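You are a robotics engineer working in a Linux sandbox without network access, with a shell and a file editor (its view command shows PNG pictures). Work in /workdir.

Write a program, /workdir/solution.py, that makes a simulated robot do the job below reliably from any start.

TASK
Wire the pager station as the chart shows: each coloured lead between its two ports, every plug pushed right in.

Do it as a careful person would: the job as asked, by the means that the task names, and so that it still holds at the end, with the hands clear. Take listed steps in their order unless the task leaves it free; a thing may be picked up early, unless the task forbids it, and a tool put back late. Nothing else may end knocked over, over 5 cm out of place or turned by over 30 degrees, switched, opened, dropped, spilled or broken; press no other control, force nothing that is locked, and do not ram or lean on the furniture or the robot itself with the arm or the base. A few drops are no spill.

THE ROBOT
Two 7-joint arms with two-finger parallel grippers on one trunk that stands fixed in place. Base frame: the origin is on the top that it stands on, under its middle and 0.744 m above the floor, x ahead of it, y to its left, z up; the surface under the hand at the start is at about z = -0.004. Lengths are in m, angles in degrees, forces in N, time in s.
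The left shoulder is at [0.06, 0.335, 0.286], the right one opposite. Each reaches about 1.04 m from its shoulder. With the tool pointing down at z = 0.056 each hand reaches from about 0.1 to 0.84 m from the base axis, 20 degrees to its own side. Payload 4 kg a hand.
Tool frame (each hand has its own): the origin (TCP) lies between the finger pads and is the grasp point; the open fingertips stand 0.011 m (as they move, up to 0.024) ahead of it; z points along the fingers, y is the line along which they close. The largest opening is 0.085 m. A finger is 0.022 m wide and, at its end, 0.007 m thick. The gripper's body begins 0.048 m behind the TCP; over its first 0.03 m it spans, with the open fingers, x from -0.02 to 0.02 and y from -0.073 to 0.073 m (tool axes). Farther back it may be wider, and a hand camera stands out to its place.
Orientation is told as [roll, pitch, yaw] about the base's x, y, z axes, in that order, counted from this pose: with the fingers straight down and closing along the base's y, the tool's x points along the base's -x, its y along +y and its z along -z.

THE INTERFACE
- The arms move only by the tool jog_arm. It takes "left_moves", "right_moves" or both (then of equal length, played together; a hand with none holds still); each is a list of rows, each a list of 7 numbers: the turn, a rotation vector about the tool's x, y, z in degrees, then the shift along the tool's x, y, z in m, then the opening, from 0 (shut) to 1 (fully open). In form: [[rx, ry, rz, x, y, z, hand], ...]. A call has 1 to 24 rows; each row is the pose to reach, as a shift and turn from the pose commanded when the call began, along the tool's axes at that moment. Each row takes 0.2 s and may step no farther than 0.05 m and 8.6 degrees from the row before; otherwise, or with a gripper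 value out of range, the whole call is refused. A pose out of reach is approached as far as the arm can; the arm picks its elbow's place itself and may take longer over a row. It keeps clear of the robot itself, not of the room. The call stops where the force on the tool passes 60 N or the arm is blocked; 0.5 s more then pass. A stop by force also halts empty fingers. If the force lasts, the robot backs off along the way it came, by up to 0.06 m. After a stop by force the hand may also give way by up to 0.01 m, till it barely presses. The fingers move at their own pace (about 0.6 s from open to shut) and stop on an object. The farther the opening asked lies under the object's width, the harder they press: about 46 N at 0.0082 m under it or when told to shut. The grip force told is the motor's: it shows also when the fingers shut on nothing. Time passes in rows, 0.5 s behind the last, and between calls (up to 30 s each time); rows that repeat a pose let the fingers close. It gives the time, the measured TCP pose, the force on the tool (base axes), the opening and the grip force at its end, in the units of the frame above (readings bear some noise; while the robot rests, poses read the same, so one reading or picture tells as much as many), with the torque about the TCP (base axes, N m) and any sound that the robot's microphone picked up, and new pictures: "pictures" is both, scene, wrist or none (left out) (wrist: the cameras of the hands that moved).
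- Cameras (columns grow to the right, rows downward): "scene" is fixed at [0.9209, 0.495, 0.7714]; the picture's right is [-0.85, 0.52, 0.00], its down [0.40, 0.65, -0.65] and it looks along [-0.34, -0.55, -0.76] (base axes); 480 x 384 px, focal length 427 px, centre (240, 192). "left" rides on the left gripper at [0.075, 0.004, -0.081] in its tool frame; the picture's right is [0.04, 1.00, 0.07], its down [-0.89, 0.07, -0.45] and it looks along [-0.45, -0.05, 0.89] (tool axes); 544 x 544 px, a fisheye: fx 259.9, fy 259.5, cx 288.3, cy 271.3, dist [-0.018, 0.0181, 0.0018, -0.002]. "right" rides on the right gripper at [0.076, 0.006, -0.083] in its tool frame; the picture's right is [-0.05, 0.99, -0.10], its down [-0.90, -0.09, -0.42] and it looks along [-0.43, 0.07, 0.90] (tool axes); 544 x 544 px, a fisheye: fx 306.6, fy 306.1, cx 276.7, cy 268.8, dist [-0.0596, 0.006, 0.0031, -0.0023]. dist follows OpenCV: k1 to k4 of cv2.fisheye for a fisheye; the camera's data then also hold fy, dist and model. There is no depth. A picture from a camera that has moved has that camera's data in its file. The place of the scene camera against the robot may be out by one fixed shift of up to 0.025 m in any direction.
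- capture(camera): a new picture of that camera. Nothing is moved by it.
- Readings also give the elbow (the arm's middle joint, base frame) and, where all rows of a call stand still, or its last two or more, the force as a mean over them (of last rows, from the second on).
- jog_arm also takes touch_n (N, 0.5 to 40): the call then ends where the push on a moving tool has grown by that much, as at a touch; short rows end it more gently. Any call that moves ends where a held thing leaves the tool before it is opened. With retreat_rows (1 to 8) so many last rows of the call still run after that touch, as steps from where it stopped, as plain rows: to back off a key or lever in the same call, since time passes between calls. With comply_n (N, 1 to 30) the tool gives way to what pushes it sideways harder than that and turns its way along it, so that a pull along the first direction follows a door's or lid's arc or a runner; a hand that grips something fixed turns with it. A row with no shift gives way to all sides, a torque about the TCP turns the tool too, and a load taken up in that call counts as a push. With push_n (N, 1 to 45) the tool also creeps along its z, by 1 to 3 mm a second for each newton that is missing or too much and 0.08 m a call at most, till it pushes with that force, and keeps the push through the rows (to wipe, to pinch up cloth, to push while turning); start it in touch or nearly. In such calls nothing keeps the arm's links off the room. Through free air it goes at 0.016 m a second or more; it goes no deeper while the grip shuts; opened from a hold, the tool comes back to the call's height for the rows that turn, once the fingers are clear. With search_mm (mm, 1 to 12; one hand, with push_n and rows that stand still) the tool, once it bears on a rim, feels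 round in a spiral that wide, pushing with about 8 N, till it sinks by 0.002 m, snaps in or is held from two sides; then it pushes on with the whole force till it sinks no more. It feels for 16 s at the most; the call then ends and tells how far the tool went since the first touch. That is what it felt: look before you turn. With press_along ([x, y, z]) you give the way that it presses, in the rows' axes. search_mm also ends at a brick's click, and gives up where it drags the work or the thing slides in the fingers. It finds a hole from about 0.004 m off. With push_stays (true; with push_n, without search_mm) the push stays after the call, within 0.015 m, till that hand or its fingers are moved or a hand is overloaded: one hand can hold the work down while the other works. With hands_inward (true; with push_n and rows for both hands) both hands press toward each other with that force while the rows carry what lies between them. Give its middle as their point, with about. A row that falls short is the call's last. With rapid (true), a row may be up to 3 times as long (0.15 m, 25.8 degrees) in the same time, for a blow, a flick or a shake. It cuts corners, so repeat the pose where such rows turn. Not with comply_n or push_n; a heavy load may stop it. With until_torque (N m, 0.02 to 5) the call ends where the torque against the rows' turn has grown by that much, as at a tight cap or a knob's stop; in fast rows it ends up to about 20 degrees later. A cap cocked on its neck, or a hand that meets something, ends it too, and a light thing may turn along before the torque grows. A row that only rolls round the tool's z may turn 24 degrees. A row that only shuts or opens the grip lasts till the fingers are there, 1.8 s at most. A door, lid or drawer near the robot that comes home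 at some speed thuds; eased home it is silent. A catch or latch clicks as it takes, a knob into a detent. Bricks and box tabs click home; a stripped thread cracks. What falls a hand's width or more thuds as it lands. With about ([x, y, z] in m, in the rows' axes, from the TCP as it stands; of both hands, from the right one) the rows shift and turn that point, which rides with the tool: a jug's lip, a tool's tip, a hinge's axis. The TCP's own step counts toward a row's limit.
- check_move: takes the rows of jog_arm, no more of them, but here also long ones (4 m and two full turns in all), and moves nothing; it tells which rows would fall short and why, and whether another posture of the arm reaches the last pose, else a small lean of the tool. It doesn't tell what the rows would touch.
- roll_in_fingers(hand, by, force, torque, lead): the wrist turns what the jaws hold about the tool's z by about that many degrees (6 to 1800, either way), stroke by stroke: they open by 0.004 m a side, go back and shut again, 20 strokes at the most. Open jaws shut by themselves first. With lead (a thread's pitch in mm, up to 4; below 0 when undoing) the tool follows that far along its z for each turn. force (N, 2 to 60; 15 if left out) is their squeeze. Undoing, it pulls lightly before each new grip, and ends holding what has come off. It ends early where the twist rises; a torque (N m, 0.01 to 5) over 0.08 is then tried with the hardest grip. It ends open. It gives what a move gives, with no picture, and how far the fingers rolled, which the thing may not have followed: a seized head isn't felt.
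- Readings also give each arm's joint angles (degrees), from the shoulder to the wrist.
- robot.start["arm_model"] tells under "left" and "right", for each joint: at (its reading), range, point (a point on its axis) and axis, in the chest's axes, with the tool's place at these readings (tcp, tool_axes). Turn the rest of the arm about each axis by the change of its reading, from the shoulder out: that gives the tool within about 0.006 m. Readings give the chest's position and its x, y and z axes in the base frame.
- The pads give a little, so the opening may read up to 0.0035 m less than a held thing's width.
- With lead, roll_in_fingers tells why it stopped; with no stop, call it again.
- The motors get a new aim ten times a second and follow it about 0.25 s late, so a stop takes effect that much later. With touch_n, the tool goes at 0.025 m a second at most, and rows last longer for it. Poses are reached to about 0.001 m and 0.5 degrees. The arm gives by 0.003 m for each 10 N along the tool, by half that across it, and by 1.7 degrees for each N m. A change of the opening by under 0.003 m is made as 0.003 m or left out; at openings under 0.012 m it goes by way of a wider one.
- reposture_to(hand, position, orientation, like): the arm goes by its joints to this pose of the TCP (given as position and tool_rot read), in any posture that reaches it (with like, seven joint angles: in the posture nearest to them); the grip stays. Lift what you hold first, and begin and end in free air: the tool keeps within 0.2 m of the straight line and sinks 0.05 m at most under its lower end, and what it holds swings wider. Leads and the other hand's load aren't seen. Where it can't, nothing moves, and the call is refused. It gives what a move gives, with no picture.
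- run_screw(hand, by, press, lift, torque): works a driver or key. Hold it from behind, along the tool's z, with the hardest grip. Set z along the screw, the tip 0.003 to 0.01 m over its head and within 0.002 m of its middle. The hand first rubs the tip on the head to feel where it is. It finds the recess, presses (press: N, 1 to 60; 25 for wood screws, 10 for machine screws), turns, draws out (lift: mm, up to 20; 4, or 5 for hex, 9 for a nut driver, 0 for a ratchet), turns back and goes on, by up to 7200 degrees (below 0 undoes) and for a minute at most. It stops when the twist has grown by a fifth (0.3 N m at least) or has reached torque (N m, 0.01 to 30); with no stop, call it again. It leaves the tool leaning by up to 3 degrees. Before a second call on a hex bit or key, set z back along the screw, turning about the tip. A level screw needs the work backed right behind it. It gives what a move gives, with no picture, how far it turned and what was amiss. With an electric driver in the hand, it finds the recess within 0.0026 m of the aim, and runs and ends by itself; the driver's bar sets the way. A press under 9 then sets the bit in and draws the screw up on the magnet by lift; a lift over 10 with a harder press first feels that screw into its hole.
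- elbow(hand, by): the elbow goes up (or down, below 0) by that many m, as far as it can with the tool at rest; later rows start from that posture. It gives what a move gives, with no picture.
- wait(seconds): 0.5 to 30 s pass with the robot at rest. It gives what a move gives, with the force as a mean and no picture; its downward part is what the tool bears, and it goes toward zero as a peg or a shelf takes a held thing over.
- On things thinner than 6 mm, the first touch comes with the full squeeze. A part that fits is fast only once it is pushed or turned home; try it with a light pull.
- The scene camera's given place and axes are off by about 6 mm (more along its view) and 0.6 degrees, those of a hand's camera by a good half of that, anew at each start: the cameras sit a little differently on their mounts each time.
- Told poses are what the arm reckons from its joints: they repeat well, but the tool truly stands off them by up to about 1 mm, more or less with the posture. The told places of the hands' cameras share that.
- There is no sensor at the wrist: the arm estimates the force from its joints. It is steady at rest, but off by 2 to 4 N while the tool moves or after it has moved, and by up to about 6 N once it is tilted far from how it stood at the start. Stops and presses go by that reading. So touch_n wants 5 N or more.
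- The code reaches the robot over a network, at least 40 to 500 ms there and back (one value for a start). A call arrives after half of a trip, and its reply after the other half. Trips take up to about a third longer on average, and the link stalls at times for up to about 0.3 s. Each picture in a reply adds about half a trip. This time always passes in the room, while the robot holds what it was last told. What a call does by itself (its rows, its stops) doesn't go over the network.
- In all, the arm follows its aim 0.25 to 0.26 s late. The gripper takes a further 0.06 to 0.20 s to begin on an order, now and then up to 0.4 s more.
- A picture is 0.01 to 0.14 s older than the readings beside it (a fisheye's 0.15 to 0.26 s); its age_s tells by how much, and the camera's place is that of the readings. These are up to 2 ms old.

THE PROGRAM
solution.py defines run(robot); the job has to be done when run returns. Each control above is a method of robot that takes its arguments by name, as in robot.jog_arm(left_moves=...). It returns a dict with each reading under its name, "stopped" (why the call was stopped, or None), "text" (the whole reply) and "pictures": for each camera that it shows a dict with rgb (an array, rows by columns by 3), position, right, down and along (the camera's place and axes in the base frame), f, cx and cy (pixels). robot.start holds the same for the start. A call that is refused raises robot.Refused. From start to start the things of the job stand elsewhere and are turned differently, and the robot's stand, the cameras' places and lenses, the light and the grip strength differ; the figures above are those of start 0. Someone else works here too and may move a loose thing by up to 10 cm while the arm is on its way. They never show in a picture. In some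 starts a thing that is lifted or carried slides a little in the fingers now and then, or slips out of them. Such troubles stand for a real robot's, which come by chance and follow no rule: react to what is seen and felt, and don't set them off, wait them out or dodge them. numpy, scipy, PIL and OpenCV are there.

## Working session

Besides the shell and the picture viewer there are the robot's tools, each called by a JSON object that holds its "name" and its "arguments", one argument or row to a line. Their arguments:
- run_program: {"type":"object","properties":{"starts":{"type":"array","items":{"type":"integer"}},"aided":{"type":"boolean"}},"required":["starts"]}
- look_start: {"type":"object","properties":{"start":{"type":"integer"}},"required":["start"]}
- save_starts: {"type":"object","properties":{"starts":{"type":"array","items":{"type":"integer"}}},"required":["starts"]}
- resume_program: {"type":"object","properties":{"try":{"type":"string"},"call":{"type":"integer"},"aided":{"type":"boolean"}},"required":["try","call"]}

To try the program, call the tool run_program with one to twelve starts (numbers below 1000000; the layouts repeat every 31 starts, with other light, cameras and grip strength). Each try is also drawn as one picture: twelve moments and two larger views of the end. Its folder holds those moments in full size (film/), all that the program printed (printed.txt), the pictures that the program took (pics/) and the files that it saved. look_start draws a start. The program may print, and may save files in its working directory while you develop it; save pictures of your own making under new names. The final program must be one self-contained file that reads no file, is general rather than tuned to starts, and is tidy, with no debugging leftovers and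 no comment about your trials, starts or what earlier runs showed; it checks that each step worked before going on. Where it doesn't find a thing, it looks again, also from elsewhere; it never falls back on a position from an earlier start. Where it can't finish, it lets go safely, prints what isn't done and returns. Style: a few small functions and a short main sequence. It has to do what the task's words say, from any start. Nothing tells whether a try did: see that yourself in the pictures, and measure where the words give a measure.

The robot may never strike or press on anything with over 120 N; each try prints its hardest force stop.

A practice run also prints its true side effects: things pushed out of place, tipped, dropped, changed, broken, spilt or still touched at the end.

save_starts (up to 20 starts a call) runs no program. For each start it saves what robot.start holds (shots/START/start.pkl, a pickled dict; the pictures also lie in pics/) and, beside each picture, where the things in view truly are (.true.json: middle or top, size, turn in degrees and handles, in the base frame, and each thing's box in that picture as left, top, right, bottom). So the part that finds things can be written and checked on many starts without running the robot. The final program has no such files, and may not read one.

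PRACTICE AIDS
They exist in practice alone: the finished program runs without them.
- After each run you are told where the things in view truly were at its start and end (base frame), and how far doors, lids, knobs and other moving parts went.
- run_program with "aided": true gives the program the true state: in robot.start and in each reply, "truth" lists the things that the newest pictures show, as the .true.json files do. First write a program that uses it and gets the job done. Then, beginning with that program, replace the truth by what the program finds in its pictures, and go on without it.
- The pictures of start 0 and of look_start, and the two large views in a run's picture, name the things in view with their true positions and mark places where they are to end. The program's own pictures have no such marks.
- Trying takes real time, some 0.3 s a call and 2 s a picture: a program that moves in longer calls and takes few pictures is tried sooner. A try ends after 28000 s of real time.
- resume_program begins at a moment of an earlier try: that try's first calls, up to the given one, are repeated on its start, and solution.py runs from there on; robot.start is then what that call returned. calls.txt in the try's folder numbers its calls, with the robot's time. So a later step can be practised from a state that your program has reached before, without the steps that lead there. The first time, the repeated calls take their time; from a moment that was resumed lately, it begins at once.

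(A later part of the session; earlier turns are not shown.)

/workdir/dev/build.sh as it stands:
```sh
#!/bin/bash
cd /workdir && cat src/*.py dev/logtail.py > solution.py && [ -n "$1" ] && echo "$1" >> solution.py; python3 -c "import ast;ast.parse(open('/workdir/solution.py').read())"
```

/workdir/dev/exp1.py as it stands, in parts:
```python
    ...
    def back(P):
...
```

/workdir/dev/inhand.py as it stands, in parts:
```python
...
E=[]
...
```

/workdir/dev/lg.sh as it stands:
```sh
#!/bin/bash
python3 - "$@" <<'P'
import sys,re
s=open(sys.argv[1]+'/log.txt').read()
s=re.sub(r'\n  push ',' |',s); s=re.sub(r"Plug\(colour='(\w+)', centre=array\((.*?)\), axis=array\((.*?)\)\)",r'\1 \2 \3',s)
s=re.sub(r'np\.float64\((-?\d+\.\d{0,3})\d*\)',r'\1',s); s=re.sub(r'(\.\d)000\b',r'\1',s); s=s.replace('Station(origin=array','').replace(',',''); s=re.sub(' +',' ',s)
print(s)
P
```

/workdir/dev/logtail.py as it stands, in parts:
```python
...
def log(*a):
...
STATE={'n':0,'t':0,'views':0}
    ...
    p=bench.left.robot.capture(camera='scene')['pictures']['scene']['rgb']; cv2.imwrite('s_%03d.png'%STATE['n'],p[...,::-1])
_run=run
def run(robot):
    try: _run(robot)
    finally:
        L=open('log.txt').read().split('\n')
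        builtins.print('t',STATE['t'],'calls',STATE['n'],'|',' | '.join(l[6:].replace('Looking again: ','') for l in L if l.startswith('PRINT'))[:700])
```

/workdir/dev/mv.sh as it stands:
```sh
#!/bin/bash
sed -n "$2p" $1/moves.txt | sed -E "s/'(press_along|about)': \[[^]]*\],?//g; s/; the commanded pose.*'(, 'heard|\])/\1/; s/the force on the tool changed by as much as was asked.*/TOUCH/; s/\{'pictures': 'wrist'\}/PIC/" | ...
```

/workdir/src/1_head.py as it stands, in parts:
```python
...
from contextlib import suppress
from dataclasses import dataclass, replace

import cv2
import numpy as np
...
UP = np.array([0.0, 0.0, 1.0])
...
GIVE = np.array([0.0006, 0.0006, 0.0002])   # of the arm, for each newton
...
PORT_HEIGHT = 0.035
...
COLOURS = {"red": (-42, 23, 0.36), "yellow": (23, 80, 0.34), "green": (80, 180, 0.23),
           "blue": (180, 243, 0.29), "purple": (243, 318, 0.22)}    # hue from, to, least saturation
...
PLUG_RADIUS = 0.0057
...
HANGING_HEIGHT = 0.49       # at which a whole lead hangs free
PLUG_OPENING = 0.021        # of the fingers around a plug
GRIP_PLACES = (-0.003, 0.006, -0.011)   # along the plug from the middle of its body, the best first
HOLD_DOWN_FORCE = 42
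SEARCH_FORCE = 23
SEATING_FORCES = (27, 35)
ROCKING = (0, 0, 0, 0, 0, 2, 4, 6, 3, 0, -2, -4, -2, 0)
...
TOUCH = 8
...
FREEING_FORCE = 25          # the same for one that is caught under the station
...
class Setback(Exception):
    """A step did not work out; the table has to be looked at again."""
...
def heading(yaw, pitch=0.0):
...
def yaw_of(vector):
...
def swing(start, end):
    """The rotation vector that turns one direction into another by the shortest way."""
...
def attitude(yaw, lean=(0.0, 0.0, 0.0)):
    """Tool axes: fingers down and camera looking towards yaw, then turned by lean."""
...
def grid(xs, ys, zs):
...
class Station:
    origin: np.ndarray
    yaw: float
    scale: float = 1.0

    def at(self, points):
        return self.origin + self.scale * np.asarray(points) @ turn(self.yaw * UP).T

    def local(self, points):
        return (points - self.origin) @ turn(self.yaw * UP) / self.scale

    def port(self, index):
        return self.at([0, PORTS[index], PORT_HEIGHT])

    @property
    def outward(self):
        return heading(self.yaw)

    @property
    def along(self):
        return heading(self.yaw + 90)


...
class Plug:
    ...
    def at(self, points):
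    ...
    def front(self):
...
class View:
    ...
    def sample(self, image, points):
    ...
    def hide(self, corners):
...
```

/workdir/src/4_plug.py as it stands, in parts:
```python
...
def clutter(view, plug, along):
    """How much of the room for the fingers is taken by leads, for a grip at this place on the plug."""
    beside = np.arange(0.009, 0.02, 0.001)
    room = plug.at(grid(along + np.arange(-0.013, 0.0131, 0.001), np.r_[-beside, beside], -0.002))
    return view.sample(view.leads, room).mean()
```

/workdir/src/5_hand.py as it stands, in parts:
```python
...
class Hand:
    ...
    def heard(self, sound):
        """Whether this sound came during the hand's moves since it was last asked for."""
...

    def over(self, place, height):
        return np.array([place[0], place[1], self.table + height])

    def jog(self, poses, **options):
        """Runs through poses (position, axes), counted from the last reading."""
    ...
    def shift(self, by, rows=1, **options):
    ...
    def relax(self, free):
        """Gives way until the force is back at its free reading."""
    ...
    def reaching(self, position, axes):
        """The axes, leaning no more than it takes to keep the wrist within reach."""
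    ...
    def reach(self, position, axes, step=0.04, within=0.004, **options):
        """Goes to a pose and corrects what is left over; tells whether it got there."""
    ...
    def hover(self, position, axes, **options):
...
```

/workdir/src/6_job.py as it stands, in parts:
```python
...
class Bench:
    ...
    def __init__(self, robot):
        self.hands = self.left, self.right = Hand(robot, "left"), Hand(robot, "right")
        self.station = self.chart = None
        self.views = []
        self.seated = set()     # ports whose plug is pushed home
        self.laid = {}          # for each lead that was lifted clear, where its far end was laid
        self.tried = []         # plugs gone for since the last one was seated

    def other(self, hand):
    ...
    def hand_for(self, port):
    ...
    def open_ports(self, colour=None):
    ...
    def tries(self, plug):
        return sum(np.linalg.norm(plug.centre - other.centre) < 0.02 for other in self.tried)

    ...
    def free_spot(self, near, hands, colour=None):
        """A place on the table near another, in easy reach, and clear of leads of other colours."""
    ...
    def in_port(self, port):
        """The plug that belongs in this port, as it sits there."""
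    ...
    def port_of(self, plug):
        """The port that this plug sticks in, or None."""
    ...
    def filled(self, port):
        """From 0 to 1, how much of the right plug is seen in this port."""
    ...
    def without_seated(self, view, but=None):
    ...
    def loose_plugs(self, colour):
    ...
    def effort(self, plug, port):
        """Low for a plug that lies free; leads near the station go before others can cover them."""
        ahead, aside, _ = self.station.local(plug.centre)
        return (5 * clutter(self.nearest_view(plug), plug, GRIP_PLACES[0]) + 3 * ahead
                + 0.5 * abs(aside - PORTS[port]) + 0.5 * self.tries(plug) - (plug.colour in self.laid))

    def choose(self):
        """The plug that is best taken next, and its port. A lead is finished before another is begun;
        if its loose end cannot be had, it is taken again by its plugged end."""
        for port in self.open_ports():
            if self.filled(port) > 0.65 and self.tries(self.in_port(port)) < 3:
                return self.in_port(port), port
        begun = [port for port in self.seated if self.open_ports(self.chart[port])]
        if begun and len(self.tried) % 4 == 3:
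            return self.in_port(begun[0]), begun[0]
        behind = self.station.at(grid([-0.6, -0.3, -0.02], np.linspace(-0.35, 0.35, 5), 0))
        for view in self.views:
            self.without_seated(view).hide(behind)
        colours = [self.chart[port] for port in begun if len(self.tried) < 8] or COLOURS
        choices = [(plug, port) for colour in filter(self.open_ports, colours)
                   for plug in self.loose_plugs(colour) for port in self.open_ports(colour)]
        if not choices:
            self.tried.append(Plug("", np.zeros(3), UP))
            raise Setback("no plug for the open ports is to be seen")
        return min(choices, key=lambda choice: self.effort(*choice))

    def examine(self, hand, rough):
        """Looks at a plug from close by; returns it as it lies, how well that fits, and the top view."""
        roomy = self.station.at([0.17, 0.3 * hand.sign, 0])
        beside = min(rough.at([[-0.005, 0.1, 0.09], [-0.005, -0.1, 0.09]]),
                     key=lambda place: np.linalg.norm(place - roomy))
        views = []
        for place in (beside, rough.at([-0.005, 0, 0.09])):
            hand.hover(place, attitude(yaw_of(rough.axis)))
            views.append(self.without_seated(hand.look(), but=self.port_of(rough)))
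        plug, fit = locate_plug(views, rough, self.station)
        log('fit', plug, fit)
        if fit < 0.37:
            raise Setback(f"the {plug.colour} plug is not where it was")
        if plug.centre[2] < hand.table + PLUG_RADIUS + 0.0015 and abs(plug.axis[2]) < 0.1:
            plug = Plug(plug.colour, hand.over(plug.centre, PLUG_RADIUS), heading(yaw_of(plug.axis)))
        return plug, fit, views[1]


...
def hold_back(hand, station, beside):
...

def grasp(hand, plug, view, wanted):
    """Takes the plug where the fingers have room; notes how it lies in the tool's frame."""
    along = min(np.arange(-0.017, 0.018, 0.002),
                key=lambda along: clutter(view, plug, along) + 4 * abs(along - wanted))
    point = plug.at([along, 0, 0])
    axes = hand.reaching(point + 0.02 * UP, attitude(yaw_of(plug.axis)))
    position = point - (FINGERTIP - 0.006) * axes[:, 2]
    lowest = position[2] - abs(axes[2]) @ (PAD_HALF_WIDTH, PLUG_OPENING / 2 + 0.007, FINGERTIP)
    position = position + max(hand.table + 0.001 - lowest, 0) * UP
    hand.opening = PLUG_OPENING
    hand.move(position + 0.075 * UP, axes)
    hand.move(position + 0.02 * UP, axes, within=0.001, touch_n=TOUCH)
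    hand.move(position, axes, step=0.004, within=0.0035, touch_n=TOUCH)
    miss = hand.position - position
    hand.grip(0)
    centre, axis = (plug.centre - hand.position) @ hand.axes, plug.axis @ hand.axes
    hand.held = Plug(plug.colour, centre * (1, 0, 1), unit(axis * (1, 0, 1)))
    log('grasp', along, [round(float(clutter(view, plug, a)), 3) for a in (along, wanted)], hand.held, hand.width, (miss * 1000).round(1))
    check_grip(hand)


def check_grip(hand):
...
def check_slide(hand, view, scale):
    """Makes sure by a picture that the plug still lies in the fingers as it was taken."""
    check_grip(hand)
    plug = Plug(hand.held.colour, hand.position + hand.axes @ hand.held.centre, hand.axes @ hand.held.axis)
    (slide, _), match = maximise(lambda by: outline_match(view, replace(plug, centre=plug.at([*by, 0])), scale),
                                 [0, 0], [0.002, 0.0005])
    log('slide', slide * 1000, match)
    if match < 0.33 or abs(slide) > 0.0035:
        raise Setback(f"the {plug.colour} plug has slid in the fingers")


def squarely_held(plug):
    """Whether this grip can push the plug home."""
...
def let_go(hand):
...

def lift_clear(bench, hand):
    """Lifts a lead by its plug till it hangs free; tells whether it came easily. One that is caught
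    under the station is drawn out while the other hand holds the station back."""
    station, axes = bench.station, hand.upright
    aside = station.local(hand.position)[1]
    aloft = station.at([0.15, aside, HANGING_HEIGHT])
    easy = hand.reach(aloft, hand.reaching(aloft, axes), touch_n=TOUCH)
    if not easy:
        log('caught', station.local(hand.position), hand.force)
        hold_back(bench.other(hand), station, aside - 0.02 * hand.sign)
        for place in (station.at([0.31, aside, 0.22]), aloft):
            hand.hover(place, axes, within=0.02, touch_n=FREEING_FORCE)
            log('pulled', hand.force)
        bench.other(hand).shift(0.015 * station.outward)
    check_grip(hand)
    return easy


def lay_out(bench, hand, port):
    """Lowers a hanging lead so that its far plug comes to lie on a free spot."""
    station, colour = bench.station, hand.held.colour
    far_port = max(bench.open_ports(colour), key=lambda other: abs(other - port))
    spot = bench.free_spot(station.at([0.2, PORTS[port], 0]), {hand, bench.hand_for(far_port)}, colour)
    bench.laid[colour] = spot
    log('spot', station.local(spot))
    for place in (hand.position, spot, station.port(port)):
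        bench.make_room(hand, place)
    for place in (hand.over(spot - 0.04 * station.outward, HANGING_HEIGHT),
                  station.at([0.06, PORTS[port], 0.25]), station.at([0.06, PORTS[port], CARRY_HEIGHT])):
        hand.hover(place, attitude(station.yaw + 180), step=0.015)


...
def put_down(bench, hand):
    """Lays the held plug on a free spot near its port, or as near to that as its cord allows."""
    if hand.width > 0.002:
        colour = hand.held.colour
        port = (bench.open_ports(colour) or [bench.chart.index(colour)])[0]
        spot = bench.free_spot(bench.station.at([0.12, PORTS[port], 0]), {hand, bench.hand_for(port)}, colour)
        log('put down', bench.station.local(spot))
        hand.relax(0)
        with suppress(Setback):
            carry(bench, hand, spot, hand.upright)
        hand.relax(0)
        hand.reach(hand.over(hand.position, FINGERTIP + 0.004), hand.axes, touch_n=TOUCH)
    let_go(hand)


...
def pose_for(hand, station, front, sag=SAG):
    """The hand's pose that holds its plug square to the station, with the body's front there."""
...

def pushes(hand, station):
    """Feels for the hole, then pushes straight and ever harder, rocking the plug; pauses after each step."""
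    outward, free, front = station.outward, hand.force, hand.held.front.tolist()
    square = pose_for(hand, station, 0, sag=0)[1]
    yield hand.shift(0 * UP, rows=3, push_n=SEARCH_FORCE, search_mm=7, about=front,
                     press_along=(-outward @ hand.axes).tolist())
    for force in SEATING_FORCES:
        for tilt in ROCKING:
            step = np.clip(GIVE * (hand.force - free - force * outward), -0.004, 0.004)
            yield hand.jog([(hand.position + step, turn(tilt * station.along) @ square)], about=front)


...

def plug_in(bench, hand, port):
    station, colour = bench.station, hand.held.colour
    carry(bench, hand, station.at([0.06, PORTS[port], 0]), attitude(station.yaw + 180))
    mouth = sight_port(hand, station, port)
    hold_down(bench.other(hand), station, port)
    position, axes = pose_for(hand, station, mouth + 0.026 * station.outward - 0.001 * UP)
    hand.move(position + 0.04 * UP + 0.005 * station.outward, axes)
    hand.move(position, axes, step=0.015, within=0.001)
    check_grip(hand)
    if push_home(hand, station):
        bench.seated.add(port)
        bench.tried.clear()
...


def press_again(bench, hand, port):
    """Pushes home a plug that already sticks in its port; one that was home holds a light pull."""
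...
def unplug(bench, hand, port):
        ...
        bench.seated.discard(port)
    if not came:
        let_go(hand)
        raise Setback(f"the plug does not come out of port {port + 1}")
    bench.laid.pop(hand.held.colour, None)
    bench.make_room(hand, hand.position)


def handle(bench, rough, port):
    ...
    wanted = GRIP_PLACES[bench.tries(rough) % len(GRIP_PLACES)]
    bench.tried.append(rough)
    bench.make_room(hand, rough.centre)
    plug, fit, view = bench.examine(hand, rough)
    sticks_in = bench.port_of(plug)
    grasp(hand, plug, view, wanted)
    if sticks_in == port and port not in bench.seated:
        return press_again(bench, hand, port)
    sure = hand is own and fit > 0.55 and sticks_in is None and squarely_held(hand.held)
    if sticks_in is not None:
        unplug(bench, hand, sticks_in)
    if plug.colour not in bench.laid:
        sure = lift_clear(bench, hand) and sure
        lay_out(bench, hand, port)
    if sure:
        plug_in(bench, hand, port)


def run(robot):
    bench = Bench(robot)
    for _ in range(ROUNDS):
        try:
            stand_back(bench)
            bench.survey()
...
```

```bash
cd /workdir && cat > dev/ed.py <<'P'
def edit(name,*pairs):
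    import glob
    p=glob.glob(f'/workdir/src/{name}*')[0] if name[0].isdigit() else name; s=open(p).read()
    for a,b in zip(pairs[::2],pairs[1::2]):
        if isinstance(a,tuple):
            i=s.index(a[0]); j=s.index(a[1],i+1) if a[1] else len(s); s=s[:i]+b+s[j:]
        else:
            assert s.count(a)==1,(s.count(a),a); s=s.replace(a,b)
    open(p,'w').write(s)
P
python3 - <<'P'
import sys; sys.path.insert(0,'dev'); from ed import edit
edit('1','SEATING_FORCES = (27, 35)','SEATING_FORCES = (26, 31)','(-0.003, 0.006, -0.011)','(-0.003, -0.025, 0.013)')
edit('4',('    beside = np.arange(0.009, 0.02, 0.001)',None),'''    room = grid(along + np.linspace(-0.013, 0.013, 27), np.linspace(-0.02, 0.02, 41), -0.002)
    itself = view.sample(view.colours[plug.colour], plug.at(room)) * (abs(room[..., 1]) < 0.009)
    return (view.sample(view.leads, plug.at(room)) - itself).mean()


''')
edit('5','''    def over(self''','''    @property
    def plug(self):
        """The held plug in the base frame."""
        return Plug(self.held.colour, self.position + self.axes @ self.held.centre, self.axes @ self.held.axis)

    def over(self''')
edit('6','5 * clutter(self.n','10 * clutter(self.n',
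('    def choose(self)','    def examine'),'''    def choices(self, colours):
        """Each loose plug of these colours that is in sight, with each port that it may go to."""
        behind = self.station.at(grid([-0.6, -0.3, -0.02], np.linspace(-0.35, 0.35, 5), 0))
        for view in self.views:
            self.without_seated(view).hide(behind)
        return [(plug, port) for colour in filter(self.open_ports, colours)
                for plug in self.loose_plugs(colour) for port in self.open_ports(colour)]

    def choose(self):
        """The plug that is best taken next, and its port. A lead is finished before another is begun;
        if its loose end cannot be had, it is taken again by its plugged end."""
        for port in self.open_ports():
            if self.filled(port) > 0.65 and self.tries(self.in_port(port)) < 3:
                return self.in_port(port), port
        begun = [port for port in self.seated
                 if self.open_ports(self.chart[port]) and self.tries(self.in_port(port)) < 3]
        choices = self.choices([self.chart[port] for port in begun] or COLOURS)
        hopeless = self.tried and all(self.tries(plug) >= 3 for plug, _ in choices)
        if begun and (hopeless or len(self.tried) >= 5):
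            return self.in_port(begun[0]), begun[0]
        if not choices:
            self.tried.append(self.station.origin)
            raise Setback("no plug for the open ports is to be seen")
        return min(choices, key=lambda choice: self.effort(*choice))

''',
'plugs gone for since the last one was seated','places where plugs were sought since the last one was seated',
'plug.centre - other.centre) < 0.02 for other in self.tried','plug.centre - place) < 0.02 for place in self.tried',
'bench.tried.append(rough)','bench.tried.append(rough.centre)',
('def grasp(','    point = plug.at'),'''def grasp(hand, plug, along):
    """Takes the plug at a place along it; notes how it lies in the tool's frame."""
    yaw = yaw_of(plug.axis)
''',
'0.02 * UP, attitude(yaw_of(plug.axis)))','0.02 * UP, attitude(yaw, swing(heading(yaw), plug.axis)))',
"[round(float(clutter(view, plug, a)), 3) for a in (along, wanted)], ","",
('def lift_clear','def lay_out'),'''def lift_clear(bench, hand):
    """Lifts a lead by its plug till it hangs free. One that is caught under the station is drawn out
    while the other hand holds the station back."""
    station, helper = bench.station, bench.other(hand)
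    aside = station.local(hand.position)[1]
    aloft = station.at([0.15, aside, HANGING_HEIGHT])
    if not hand.reach(aloft, hand.reaching(aloft, hand.upright), touch_n=TOUCH):
        log('caught', station.local(hand.position), hand.force)
        check_grip(hand)
        hold_back(helper, station, aside - 0.02 * hand.sign)
        in_line = attitude(station.yaw, -30 * station.along)
        for place in (station.at([0.2, aside, 0.135]), station.at([0.32, aside, 0.21]), aloft):
            hand.hover(place, in_line, within=0.02, touch_n=FREEING_FORCE)
            log('pulled', hand.force)
        helper.shift(0.015 * station.outward)
    check_grip(hand)


''',
('    if hand.width > 0.002:','        log(\'put down'),'''    if hand.width > 0.002 and bench.port_of(hand.plug) is None:
        own = bench.hand_for(bench.chart.index(hand.held.colour))
        spot = bench.free_spot(hand.over(hand.position, 0), {hand, own}, hand.held.colour)
''',
'''    if not came:
        let_go(hand)
''','''    if not came:
''',
'''    bench.laid.pop(hand.held.colour, None)
''','''    bench.laid.pop(hand.held.colour, None)
    bench.tried.clear()
''',
('    sticks_in = bench.port_of(plug)','def run('),'''    sticks_in = bench.port_of(plug)
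    places = np.arange(-0.027, 0.018, 0.002) if sticks_in is None else np.arange(-0.011, -0.002, 0.002)
    along = min(places, key=lambda along: clutter(view, plug, along) + 2.5 * abs(along - wanted))
    log('clutter', [round(float(clutter(view, plug, a)), 3) for a in (along, wanted)])
    grasp(hand, plug, along)
    if sticks_in == port and port not in bench.seated:
        return press_again(bench, hand, port)
    if sticks_in is not None:
        unplug(bench, hand, sticks_in)
    elif clutter(view, plug, along) > 0.06:
        raise Setback(f"a cord may be caught with the {plug.colour} plug")
    if plug.colour not in bench.laid:
        lift_clear(bench, hand)
        lay_out(bench, hand, port)
    if hand is own and fit > 0.55 and squarely_held(hand.held):
        plug_in(bench, hand, port)


''',
"    plug = Plug(hand.held.colour, hand.position + hand.axes @ hand.held.centre, hand.axes @ hand.held.axis)\n","    plug = hand.plug\n")
edit('/workdir/dev/logtail.py',"_run=run",'''RESUME=None
_sb=stand_back
def stand_back(b):
    global RESUME
    if RESUME:
        d=eval(RESUME,{**globals(),'array':np.array,'float32':np.float32}); RESUME=None
        for h,x in zip(b.hands,d.pop('hands')): h.__dict__.update(x)
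        b.__dict__.update(d)
    with open('states.txt','a') as f: f.write(str(STATE['n'])+' '+repr(dict(hands=[{k:getattr(h,k) for k in ('camera_shift','table','held','opening')} for h in b.hands],**{k:getattr(b,k) for k in ('station','chart','seated','laid','tried')})).replace('\\n','')+'\\n')
    _sb(b)
_run=run''')
P
cat > dev/resume.sh <<'P'
#!/bin/bash
# resume.sh run call rounds
/workdir/dev/build.sh "ROUNDS=$3
RESUME=\"\"\"$(grep "^$2 " /workdir/runs/$1/states.txt | head -1 | cut -d' ' -f2-)\"\"\""
P
chmod +x dev/resume.sh; grep calib runs/013_start10/log.txt
```

```text
calib left [ 0.3581  3.0257 -1.9059] -0.0008
calib right [-0.7937  3.4065  4.1864] -0.0008
```

```bash
cd /workdir && python3 - <<'P'
import sys; sys.path.insert(0,'dev'); from ed import edit
edit('6',('        if plug.centre[2] < hand.table + PLUG_RADIUS','        return plug, fit, views'),'''        height = PLUG_RADIUS if self.port_of(plug) is None else self.station.scale * PORT_HEIGHT
        if plug.centre[2] < hand.table + height + 0.0015 and abs(plug.axis[2]) < 0.11:
            plug = Plug(plug.colour, hand.over(plug.centre, height), heading(yaw_of(plug.axis)))
''')
P
echo "140 {'hands':[dict(camera_shift=array([0.3581,3.0257,-1.9059])/1000,table=-0.0008),dict(camera_shift=array([-0.7937,3.4065,4.1864])/1000,table=-0.0008)],'station':Station(array([0.5034,0.0225,-0.0008]),-10.6,0.989),'chart':('blue','green','blue','green','red','red','yellow','yellow','purple','purple'),'seated':{1},'laid':{'green':array([0.66,-0.2,0])},'tried':[array([0.5044,-0.1734,0.0048])]*3}" > runs/013_start10/states.txt; dev/resume.sh 013_start10 140 3
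```

```text
(no output)
```

{"name": "resume_program", "arguments": {
  "try": "013_start10",
  "call": 140,
  "aided": true
}}

```text
start 10: the program ran to its end; ended at 567 s after 134 calls; force stops 0; side effects: none; picture: runs/016_start10/film.png
truly, at the start (base frame, m): blue station lead middle [0.594, -0.309, 0.022]; blue station plug middle [0.692, -0.304, 0.005], turned 78.0 degrees; blue station plug middle [0.684, -0.343, 0.005], turned -101.0 degrees; green station lead middle [0.48, -0.161, 0.002]; green station plug middle [0.584, -0.216, 0.005], turned -127.0 degrees; green station plug middle [0.561, -0.247, 0.005], turned -125.0 degrees; red station lead middle [0.559, -0.392, 0.003]; red station plug middle [0.674, -0.381, 0.005], turned 83.0 degrees; red station plug middle [0.669, -0.422, 0.005], turned 83.0 degrees; yellow station lead middle [0.647, 0.034, 0.002]; yellow station plug middle [0.763, 0.036, 0.005], turned 78.0 degrees; yellow station plug middle [0.755, -0.004, 0.005], turned 78.0 degrees; purple station lead middle [0.675, 0.144, 0.002]; purple station plug middle [0.789, 0.123, 0.005], turned 66.0 degrees; purple station plug middle [0.773, 0.086, 0.005], turned 67.0 degrees; pager station middle [0.447, 0.031, 0.061], turned 79.0 degrees
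truly, at the end (base frame, m): blue station lead middle [0.539, -0.237, 0.02]; blue station plug middle [0.628, -0.309, 0.005], turned -116.0 degrees; blue station plug middle [0.464, -0.274, 0.034], turned 79.0 degrees; green station lead middle [0.531, -0.146, 0.016]; green station plug middle [0.48, -0.185, 0.034], turned -99.0 degrees; green station plug middle [0.503, -0.063, 0.033], turned -100.0 degrees; red station lead middle [0.559, -0.392, 0.003]; red station plug middle [0.674, -0.381, 0.005], turned 83.0 degrees; red station plug middle [0.669, -0.422, 0.005], turned 83.0 degrees; yellow station lead middle [0.647, 0.034, 0.002]; yellow station plug middle [0.763, 0.036, 0.005], turned 78.0 degrees; yellow station plug middle [0.755, -0.004, 0.005], turned 78.0 degrees; purple station lead middle [0.675, 0.144, 0.002]; purple station plug middle [0.789, 0.123, 0.005], turned 66.0 degrees; purple station plug middle [0.773, 0.086, 0.005], turned 67.0 degrees; pager station middle [0.45, 0.03, 0.061], turned 80.0 degrees
t 566.8 calls 134 | 134 566.8000 Not done: no plug is seated in port 3, 5, 6, 7, 8, 9, 10
```

```bash
cd /workdir && dev/lg.sh runs/016_start10 | cut -c1-150; python3 dev/tops.py 016_start10:0:999; dev/mv.sh runs/016_start10 14,32 150
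```

```text
survey n 5 t 307.9 ([ 0.5043 0.0219 -0.0008]) yaw=-10.387 scale=0.989) [1]
filled [0.0 1.0 0.0 0.0 0.0 0.0 0.0 0.0 0.0 0.0]
==== choose (green [ 0.4812 -0.1832 0.0338] [-0.9836 0.1803 -0. ] 1) cpu 0.4
fit green [ 0.4815 -0.1853 0.0328] [-0.9792 0.2026 -0.0115] 0.6598
clutter [0.0 0.0]
grasp -0.0030 green [-0.0028 -0. 0.018 ] [-1. 0. -0.007] 0.0104 [-0.4 0.6 0.1]
touch [-0.2648 1.5096 3.1284] [-3.1 0. 3.3]
spot [ 0.2 -0.208 0. ]
slide 1.4230 0.6679
port 1 [ 3.8234 -2.0972 0. ]
touch [-0.0648 0.1096 1.7284] [-3.4 1.6 3.5]
snap True 6 [19. -4.1 -1.6]
survey n 65 t 412.4 ([ 0.505 0.022 -0.0008]) yaw=-10.178 scale=0.990) [1]
filled [0.0 1.0 0.0 0.0 0.0 0.0 0.0 0.0 0.0 0.0]
==== choose (green [ 0.6819 -0.222 0.0048] [ 0.9848 -0.1736 0. ] 3) cpu 0.4
fit green [ 0.6808 -0.2215 0.0034] [ 0.9917 -0.1245 0.0333] 0.8169
clutter [0.0 0.0]
grasp -0.0030 green [-0.0031 -0. 0.0195] [-1. -0. -0.0017] 0.0104 [-0.5 0.5 -0.5]
slide -0.0709 0.6356
port 3 [ 1.7986 -2.0232 0. ]
touch [ 0.2743 -0.4398 1.4171] [-0.4 0. 2.9]
snap True 10 [22.7 -3. 1. ]
survey n 104 t 483.1 ([ 0.5048 0.022 -0.0008]) yaw=-10.182 scale=0.990) [1 3]
filled [0.0 1.0 0.0 1.0 0.0 0.0 0.0 0.0 0.0 0.0]
==== choose (blue [ 0.6817 -0.342 0.0048] [ 0.9848 -0.1736 0. ] 0) cpu 2.3
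fit blue [ 0.6826 -0.3444 0.0035] [ 0.9782 -0.2066 -0.0203] 0.8051
clutter [0.0 0.0]
grasp -0.0030 blue [-0.0035 0. 0.0194] [-1. 0. 0.0017] 0.0111 [-0.6 -0.1 -0.1]
spot [ 0.2 -0.3 0. ]
slide 0.3585 0.7685
port 0 [ 1.807 -1.7434 -0. ]
touch [-0.6092 -0.1254 3.5045] [-2. 1.4 2.5]
snap True 1 [ 1.4 0.3 -0.2]
PRINT 134 566.8 Not done: no plug is seated in port 3 5 6 7 8 9 10

14 l n=6 [0.4828 0.0939 0.179 ] err=[ 0.3 -1.1 -0.2] [20.1, -0.1, 169.7] F=[-1.3 -0.8 2.5] w=0.0  
15 l n=4 [0.4766 0.0673 0.103 ] err=[-0.5 1.8 0.7] [20.1, -0.1, 169.7] F=[-3.1 0.6 1. ] w=0.0  
16 l n=9 [0.4768 0.067 0.0904] err=[ 0.2 -0.3 14.4] [20.1, -0.1, 169.7] F=[-3.1 0. 3.3] w=0.0  {'touch_n': 8} ["stopped in row 7 (left hand): TOUCH
17 l n=5 [0.4773 0.0661 0.089 ] err=[ 0.5 -0.9 -1.4] [20.5, 0.0, 169.6] F=[-10.5 4.2 41.8] w=0.0  {'push_n': 42, 'push_stays': True, } 
18 r n=1 [ 0.4842 -0.1863 0.0517] err=[-3.7 0.6 -0.2] [0.1, 0.0, 168.4] F=[-8. 0.3 1.7] w=0.0104  
19 r n=1 [ 0.4843 -0.1862 0.0517] err=[-3.8 0.8 0. ] [0.2, -0.3, 168.6] F=[-13.8 1.4 3.9] w=0.0104  
20 r n=1 [ 0.4845 -0.1862 0.0516] err=[-3.7 0.7 -0.1] [0.3, -0.7, 168.7] F=[-20.3 1.5 7.4] w=0.0104  
21 r n=1 [ 0.4845 -0.1862 0.0517] err=[-3.9 0.7 0.1] [0.3, -1.3, 168.8] F=[-25.4 2.8 9.4] w=0.0104  
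22 r n=1 [ 0.4849 -0.1862 0.0516] err=[-3.5 0.7 -0.1] [0.5, -1.9, 168.9] F=[-30. 3.8 9.1] w=0.0104  
23 r n=1 [ 0.4854 -0.1862 0.0513] err=[-3.4 0.7 -0.3] [0.5, -2.4, 168.9] F=[-30.5 4.6 8.9] w=0.0104  
24 r n=1 [ 0.4858 -0.1863 0.0512] err=[-3.5 0.6 -0.1] [0.7, -3.1, 168.8] F=[-31.2 6.4 8.7] w=0.0104  
25 r n=1 [ 0.4861 -0.1863 0.0513] err=[-3.6 0.7 0.1] [0.7, -3.7, 168.8] F=[-30.9 8.5 7.1] w=0.0104  
26 r n=1 [ 0.4865 -0.1864 0.0512] err=[-3.5 0.6 -0.1] [0.9, -4.4, 168.8] F=[-31.4 9.7 5.2] w=0.0104  
27 r n=1 [ 0.4869 -0.1865 0.0513] err=[-3.5 0.6 0.1] [1.0, -4.6, 168.8] F=[-3.1 1.4 0.1] w=0.0104  ['stops so far: 1', 'stopped in row 1 (right hand):
28 r n=1 [ 0.487 -0.1864 0.0511] err=[-3.8 0.8 -0.2] [1.1, -4.9, 168.9] F=[-9.7 1.9 1.5] w=0.0104  ['stops so far: 1']
29 r n=1 [ 0.4872 -0.1864 0.051 ] err=[-3.7 0.7 -0.1] [1.2, -5.3, 169.0] F=[-15.1 2.9 3.6] w=0.0104  ['stops so far: 1']
30 r n=1 [ 0.4874 -0.1863 0.0509] err=[-3.7 0.8 -0.1] [1.3, -5.9, 169.1] F=[-21.4 2.9 6.5] w=0.0104  ['stops so far: 1']
31 r n=1 [ 0.4878 -0.1864 0.0507] err=[-3.5 0.6 -0.2] [1.3, -6.4, 169.2] F=[-26.3 4.4 7.8] w=0.0104  ['stops so far: 1']
32 r n=1 [ 0.4882 -0.1864 0.0505] err=[-3.5 0.7 -0.2] [1.4, -7.1, 169.2] F=[-31.4 5.1 9.5] w=0.0104  ['stops so far: 1']
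```

View /workdir/dev/m.png

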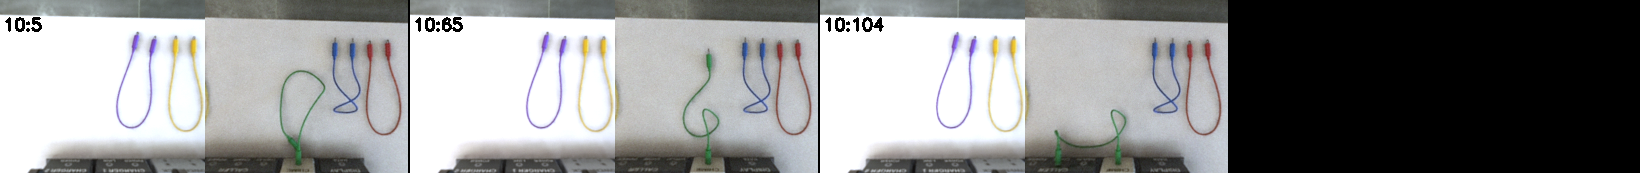

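```bash
cd /workdir && dev/mv.sh runs/016_start10 '33,35p;49,57p;85,96' 190;  python3 dev/inhand.py runs/016_start10
```

```text
33 r n=1 [ 0.4884 -0.1863 0.0504] err=[-3.7 0.8 -0.1] [1.4, -7.7, 169.3] F=[-31.8 6.9 8.8] w=0.0104  ['stops so far: 1']
34 r n=1 [ 0.4888 -0.1864 0.0502] err=[-3.5 0.6 -0.2] [1.6, -8.3, 169.3] F=[-32.5 7.8 6.2] w=0.0104  ['stops so far: 1']
35 r n=1 [ 0.5174 -0.1919 0.0505] err=[24.7 -4.8 0.3] [0.9, -5.0, 168.9] F=[-0.7 1.9 -0.5] w=0.0104  ['heard: pop', 'stops so far: 1']
49 l n=5 [0.4771 0.0657 0.0889] err=[ 0.1 0.1 -0.1] [20.5, 0.0, 169.2] F=[-12.7 8.3 41.8] w=0.0  {'push_n': 42, 'push_stays': True, } ['stops so far: 1']
50 r n=2 [ 0.5183 -0.1921 0.0901] err=[-0.2 0. -0. ] [0.1, -2.2, 169.4] F=[-0.3 0.1 0. ] w=0.0104  ['stops so far: 1']
51 r n=3 [ 0.5142 -0.1917 0.0503] err=[ 0.7 -0.5 0.2] [-0.1, -2.0, 169.9] F=[1. 0.3 1.4] w=0.0104  ['stops so far: 1']
52 r n=3 [ 0.4912 -0.1871 0.0531] err=[-23. 4.6 2.8] [-0.5, -0.1, 169.6] F=[ 0.3 1.8 -1.4] w=0.0104  {'push_n': 23, 'search_mm': 7, } ['the right tool went since the first touch: [-0.0064, 0
53 r n=1 [ 0.4911 -0.1869 0.0531] err=[ 3.9 -3.5 0.6] [0.0, 0.2, 169.5] F=[ 6.3 -3.6 -0.9] w=0.0104   ['stops so far: 1']
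54 r n=1 [ 0.4909 -0.1869 0.0532] err=[ 3.8 -0.5 0.6] [-0.1, 0.8, 169.5] F=[13. -4.4 -2.9] w=0.0104   ['stops so far: 1']
55 r n=1 [ 0.4907 -0.1869 0.0532] err=[3.8 0. 0.9] [-0.2, 1.3, 169.6] F=[17.7 -3.8 -3.1] w=0.0104   ['stops so far: 1']
56 r n=1 [ 0.4907 -0.1868 0.0532] err=[ 4. -0.3 0.9] [0.0, 1.4, 169.6] F=[23. -4.8 -3.4] w=0.0104   ['stops so far: 1']
57 r n=1 [ 0.4868 -0.1862 0.0527] err=[-1.8 0.8 0.5] [-0.1, 0.0, 169.6] F=[19. -4.1 -1.6] w=0.0104   ['heard: snap', 'stops so far: 1']
85 r n=3 [ 0.5357 -0.0694 0.0528] err=[ 0.3 -0.2 1.2] [-0.2, -2.4, 169.8] F=[0.3 1. 0.4] w=0.0104  ['stops so far: 1']
86 r n=1 [ 0.5355 -0.0689 0.0516] err=[0.1 0.3 0. ] [0.1, -2.0, 169.8] F=[ 0.7 0.5 -0.1] w=0.0104  ['stops so far: 1']
87 r n=3 [ 0.5121 -0.0653 0.0512] err=[-23.4 3.6 -0.4] [-0.2, 0.3, 169.3] F=[-0.3 0.2 -0.6] w=0.0104  {'push_n': 23, 'search_mm': 7, } ['the right tool went since the first touch: [-0.0084, 
88 r n=1 [ 0.5121 -0.0653 0.0512] err=[ 4. -2.6 0.1] [-0.1, 0.2, 169.4] F=[ 4.2 -2.6 -1. ] w=0.0104   ['stops so far: 1']
89 r n=1 [ 0.512 -0.0651 0.0513] err=[ 3.9 -0.7 0.3] [-0.2, 0.6, 169.7] F=[10.9 -2.2 -2.2] w=0.0104   ['stops so far: 1']
90 r n=1 [ 0.512 -0.0648 0.0513] err=[ 4. -0.8 0.4] [0.1, 0.5, 170.0] F=[15.3 -3.1 -2.8] w=0.0104   ['stops so far: 1']
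91 r n=1 [ 0.5109 -0.0651 0.0515] err=[ 2.9 -0.9 0.7] [-0.1, 0.8, 169.5] F=[21.2 -3.8 -4.9] w=0.0104   ['stops so far: 1']
92 r n=1 [ 0.5108 -0.0651 0.0516] err=[ 3. -0.2 1.1] [-0.2, 0.6, 169.7] F=[22.5 -3.5 -4.1] w=0.0104   ['stops so far: 1']
93 r n=1 [ 0.5113 -0.0652 0.0515] err=[ 2.8 -0.5 0.7] [-0.1, -1.6, 169.7] F=[26.8 -3.1 -3.9] w=0.0104   ['stops so far: 1']
94 r n=1 [ 0.5115 -0.0646 0.051 ] err=[-0.1 0. 0.3] [0.3, -3.8, 169.8] F=[24.3 -4. 1.1] w=0.0104   ['stops so far: 1']
95 r n=1 [ 0.5119 -0.0648 0.0508] err=[ 1.6 -0.3 -0.4] [-0.1, -5.5, 169.8] F=[25.7 -3.3 1.2] w=0.0104   ['stops so far: 1']
96 r n=1 [ 0.5079 -0.0641 0.0513] err=[-3.6 0.2 0.2] [0.0, -4.3, 170.3] F=[22.7 -3. 1. ] w=0.0104   ['heard: snap', 'stops so far: 1']
start10 45 green [-0.2 -0.5  0.4  0.7] 0.66 88 | start10 79 green [-0.3  0.1 -7.5  0.7] 0.69 96 | start10 122 blue [-0.2  0.   1.6  0.8] 0.75 92 | 
[-0.2578 -0.1345 -1.8396  0.6999] [0.0353 0.2412 4.0154 0.037 ]
```

```bash
cd /workdir && python3 - <<'P'
import sys; sys.path.insert(0,'dev'); from ed import edit
edit('1','SEATING_FORCES = (26, 31)\nROCKING = (0, 0, 0, 0, 0, 2, 4, 6, 3, 0, -2, -4, -2, 0)','SEATING_FORCES = (28, 32)\nROCKING = (0, 0, 0, 0, 0, 0, 0, 2, 4, 6, 3, 0, -2, -4, -2, 0)')
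edit('6',('def pushes','def plug_in'),'''def bear_on(hand, station, force, tilt=0):
    """One step towards feeling just this force, with the held plug kept square to the station."""
    step = np.clip(GIVE * (hand.force - force), -0.004, 0.004)
    hand.jog([(hand.position + step, pose_for(hand, station, 0, tilt)[1])], about=hand.held.front.tolist())


def pull(hand, station, force):
    """Pulls the held plug away from the station with up to this force; tells whether it came."""
    free, start = hand.force, hand.position
    for _ in range(14):
        bear_on(hand, station, free - force * station.outward)
        if (hand.position - start) @ station.outward > 0.02:
            return True
    hand.relax(free)
    return False


def push_home(hand, station):
    """Feels for the hole ahead of the held plug, then pushes and rocks it; tells whether it snapped in."""
    free, n = hand.force, STATE['n']
    hand.heard("snap")
    hand.shift(0 * UP, rows=3, push_n=SEARCH_FORCE, search_mm=7, about=hand.held.front.tolist(),
               press_along=(-station.outward @ hand.axes).tolist())
    for force, tilt in product(SEATING_FORCES, ROCKING):
        if "snap" in hand.sounds:
            break
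        bear_on(hand, station, free + force * station.outward, tilt)
    log('snap', "snap" in hand.sounds, STATE['n'] - n, hand.force)
    hand.relax(free)
    return hand.heard("snap")


''')
edit('1','from dataclasses import dataclass, replace\n','from dataclasses import dataclass, replace\nfrom itertools import product\n')
P
dev/build.sh "ROUNDS=22"
```

```text
(no output)
```

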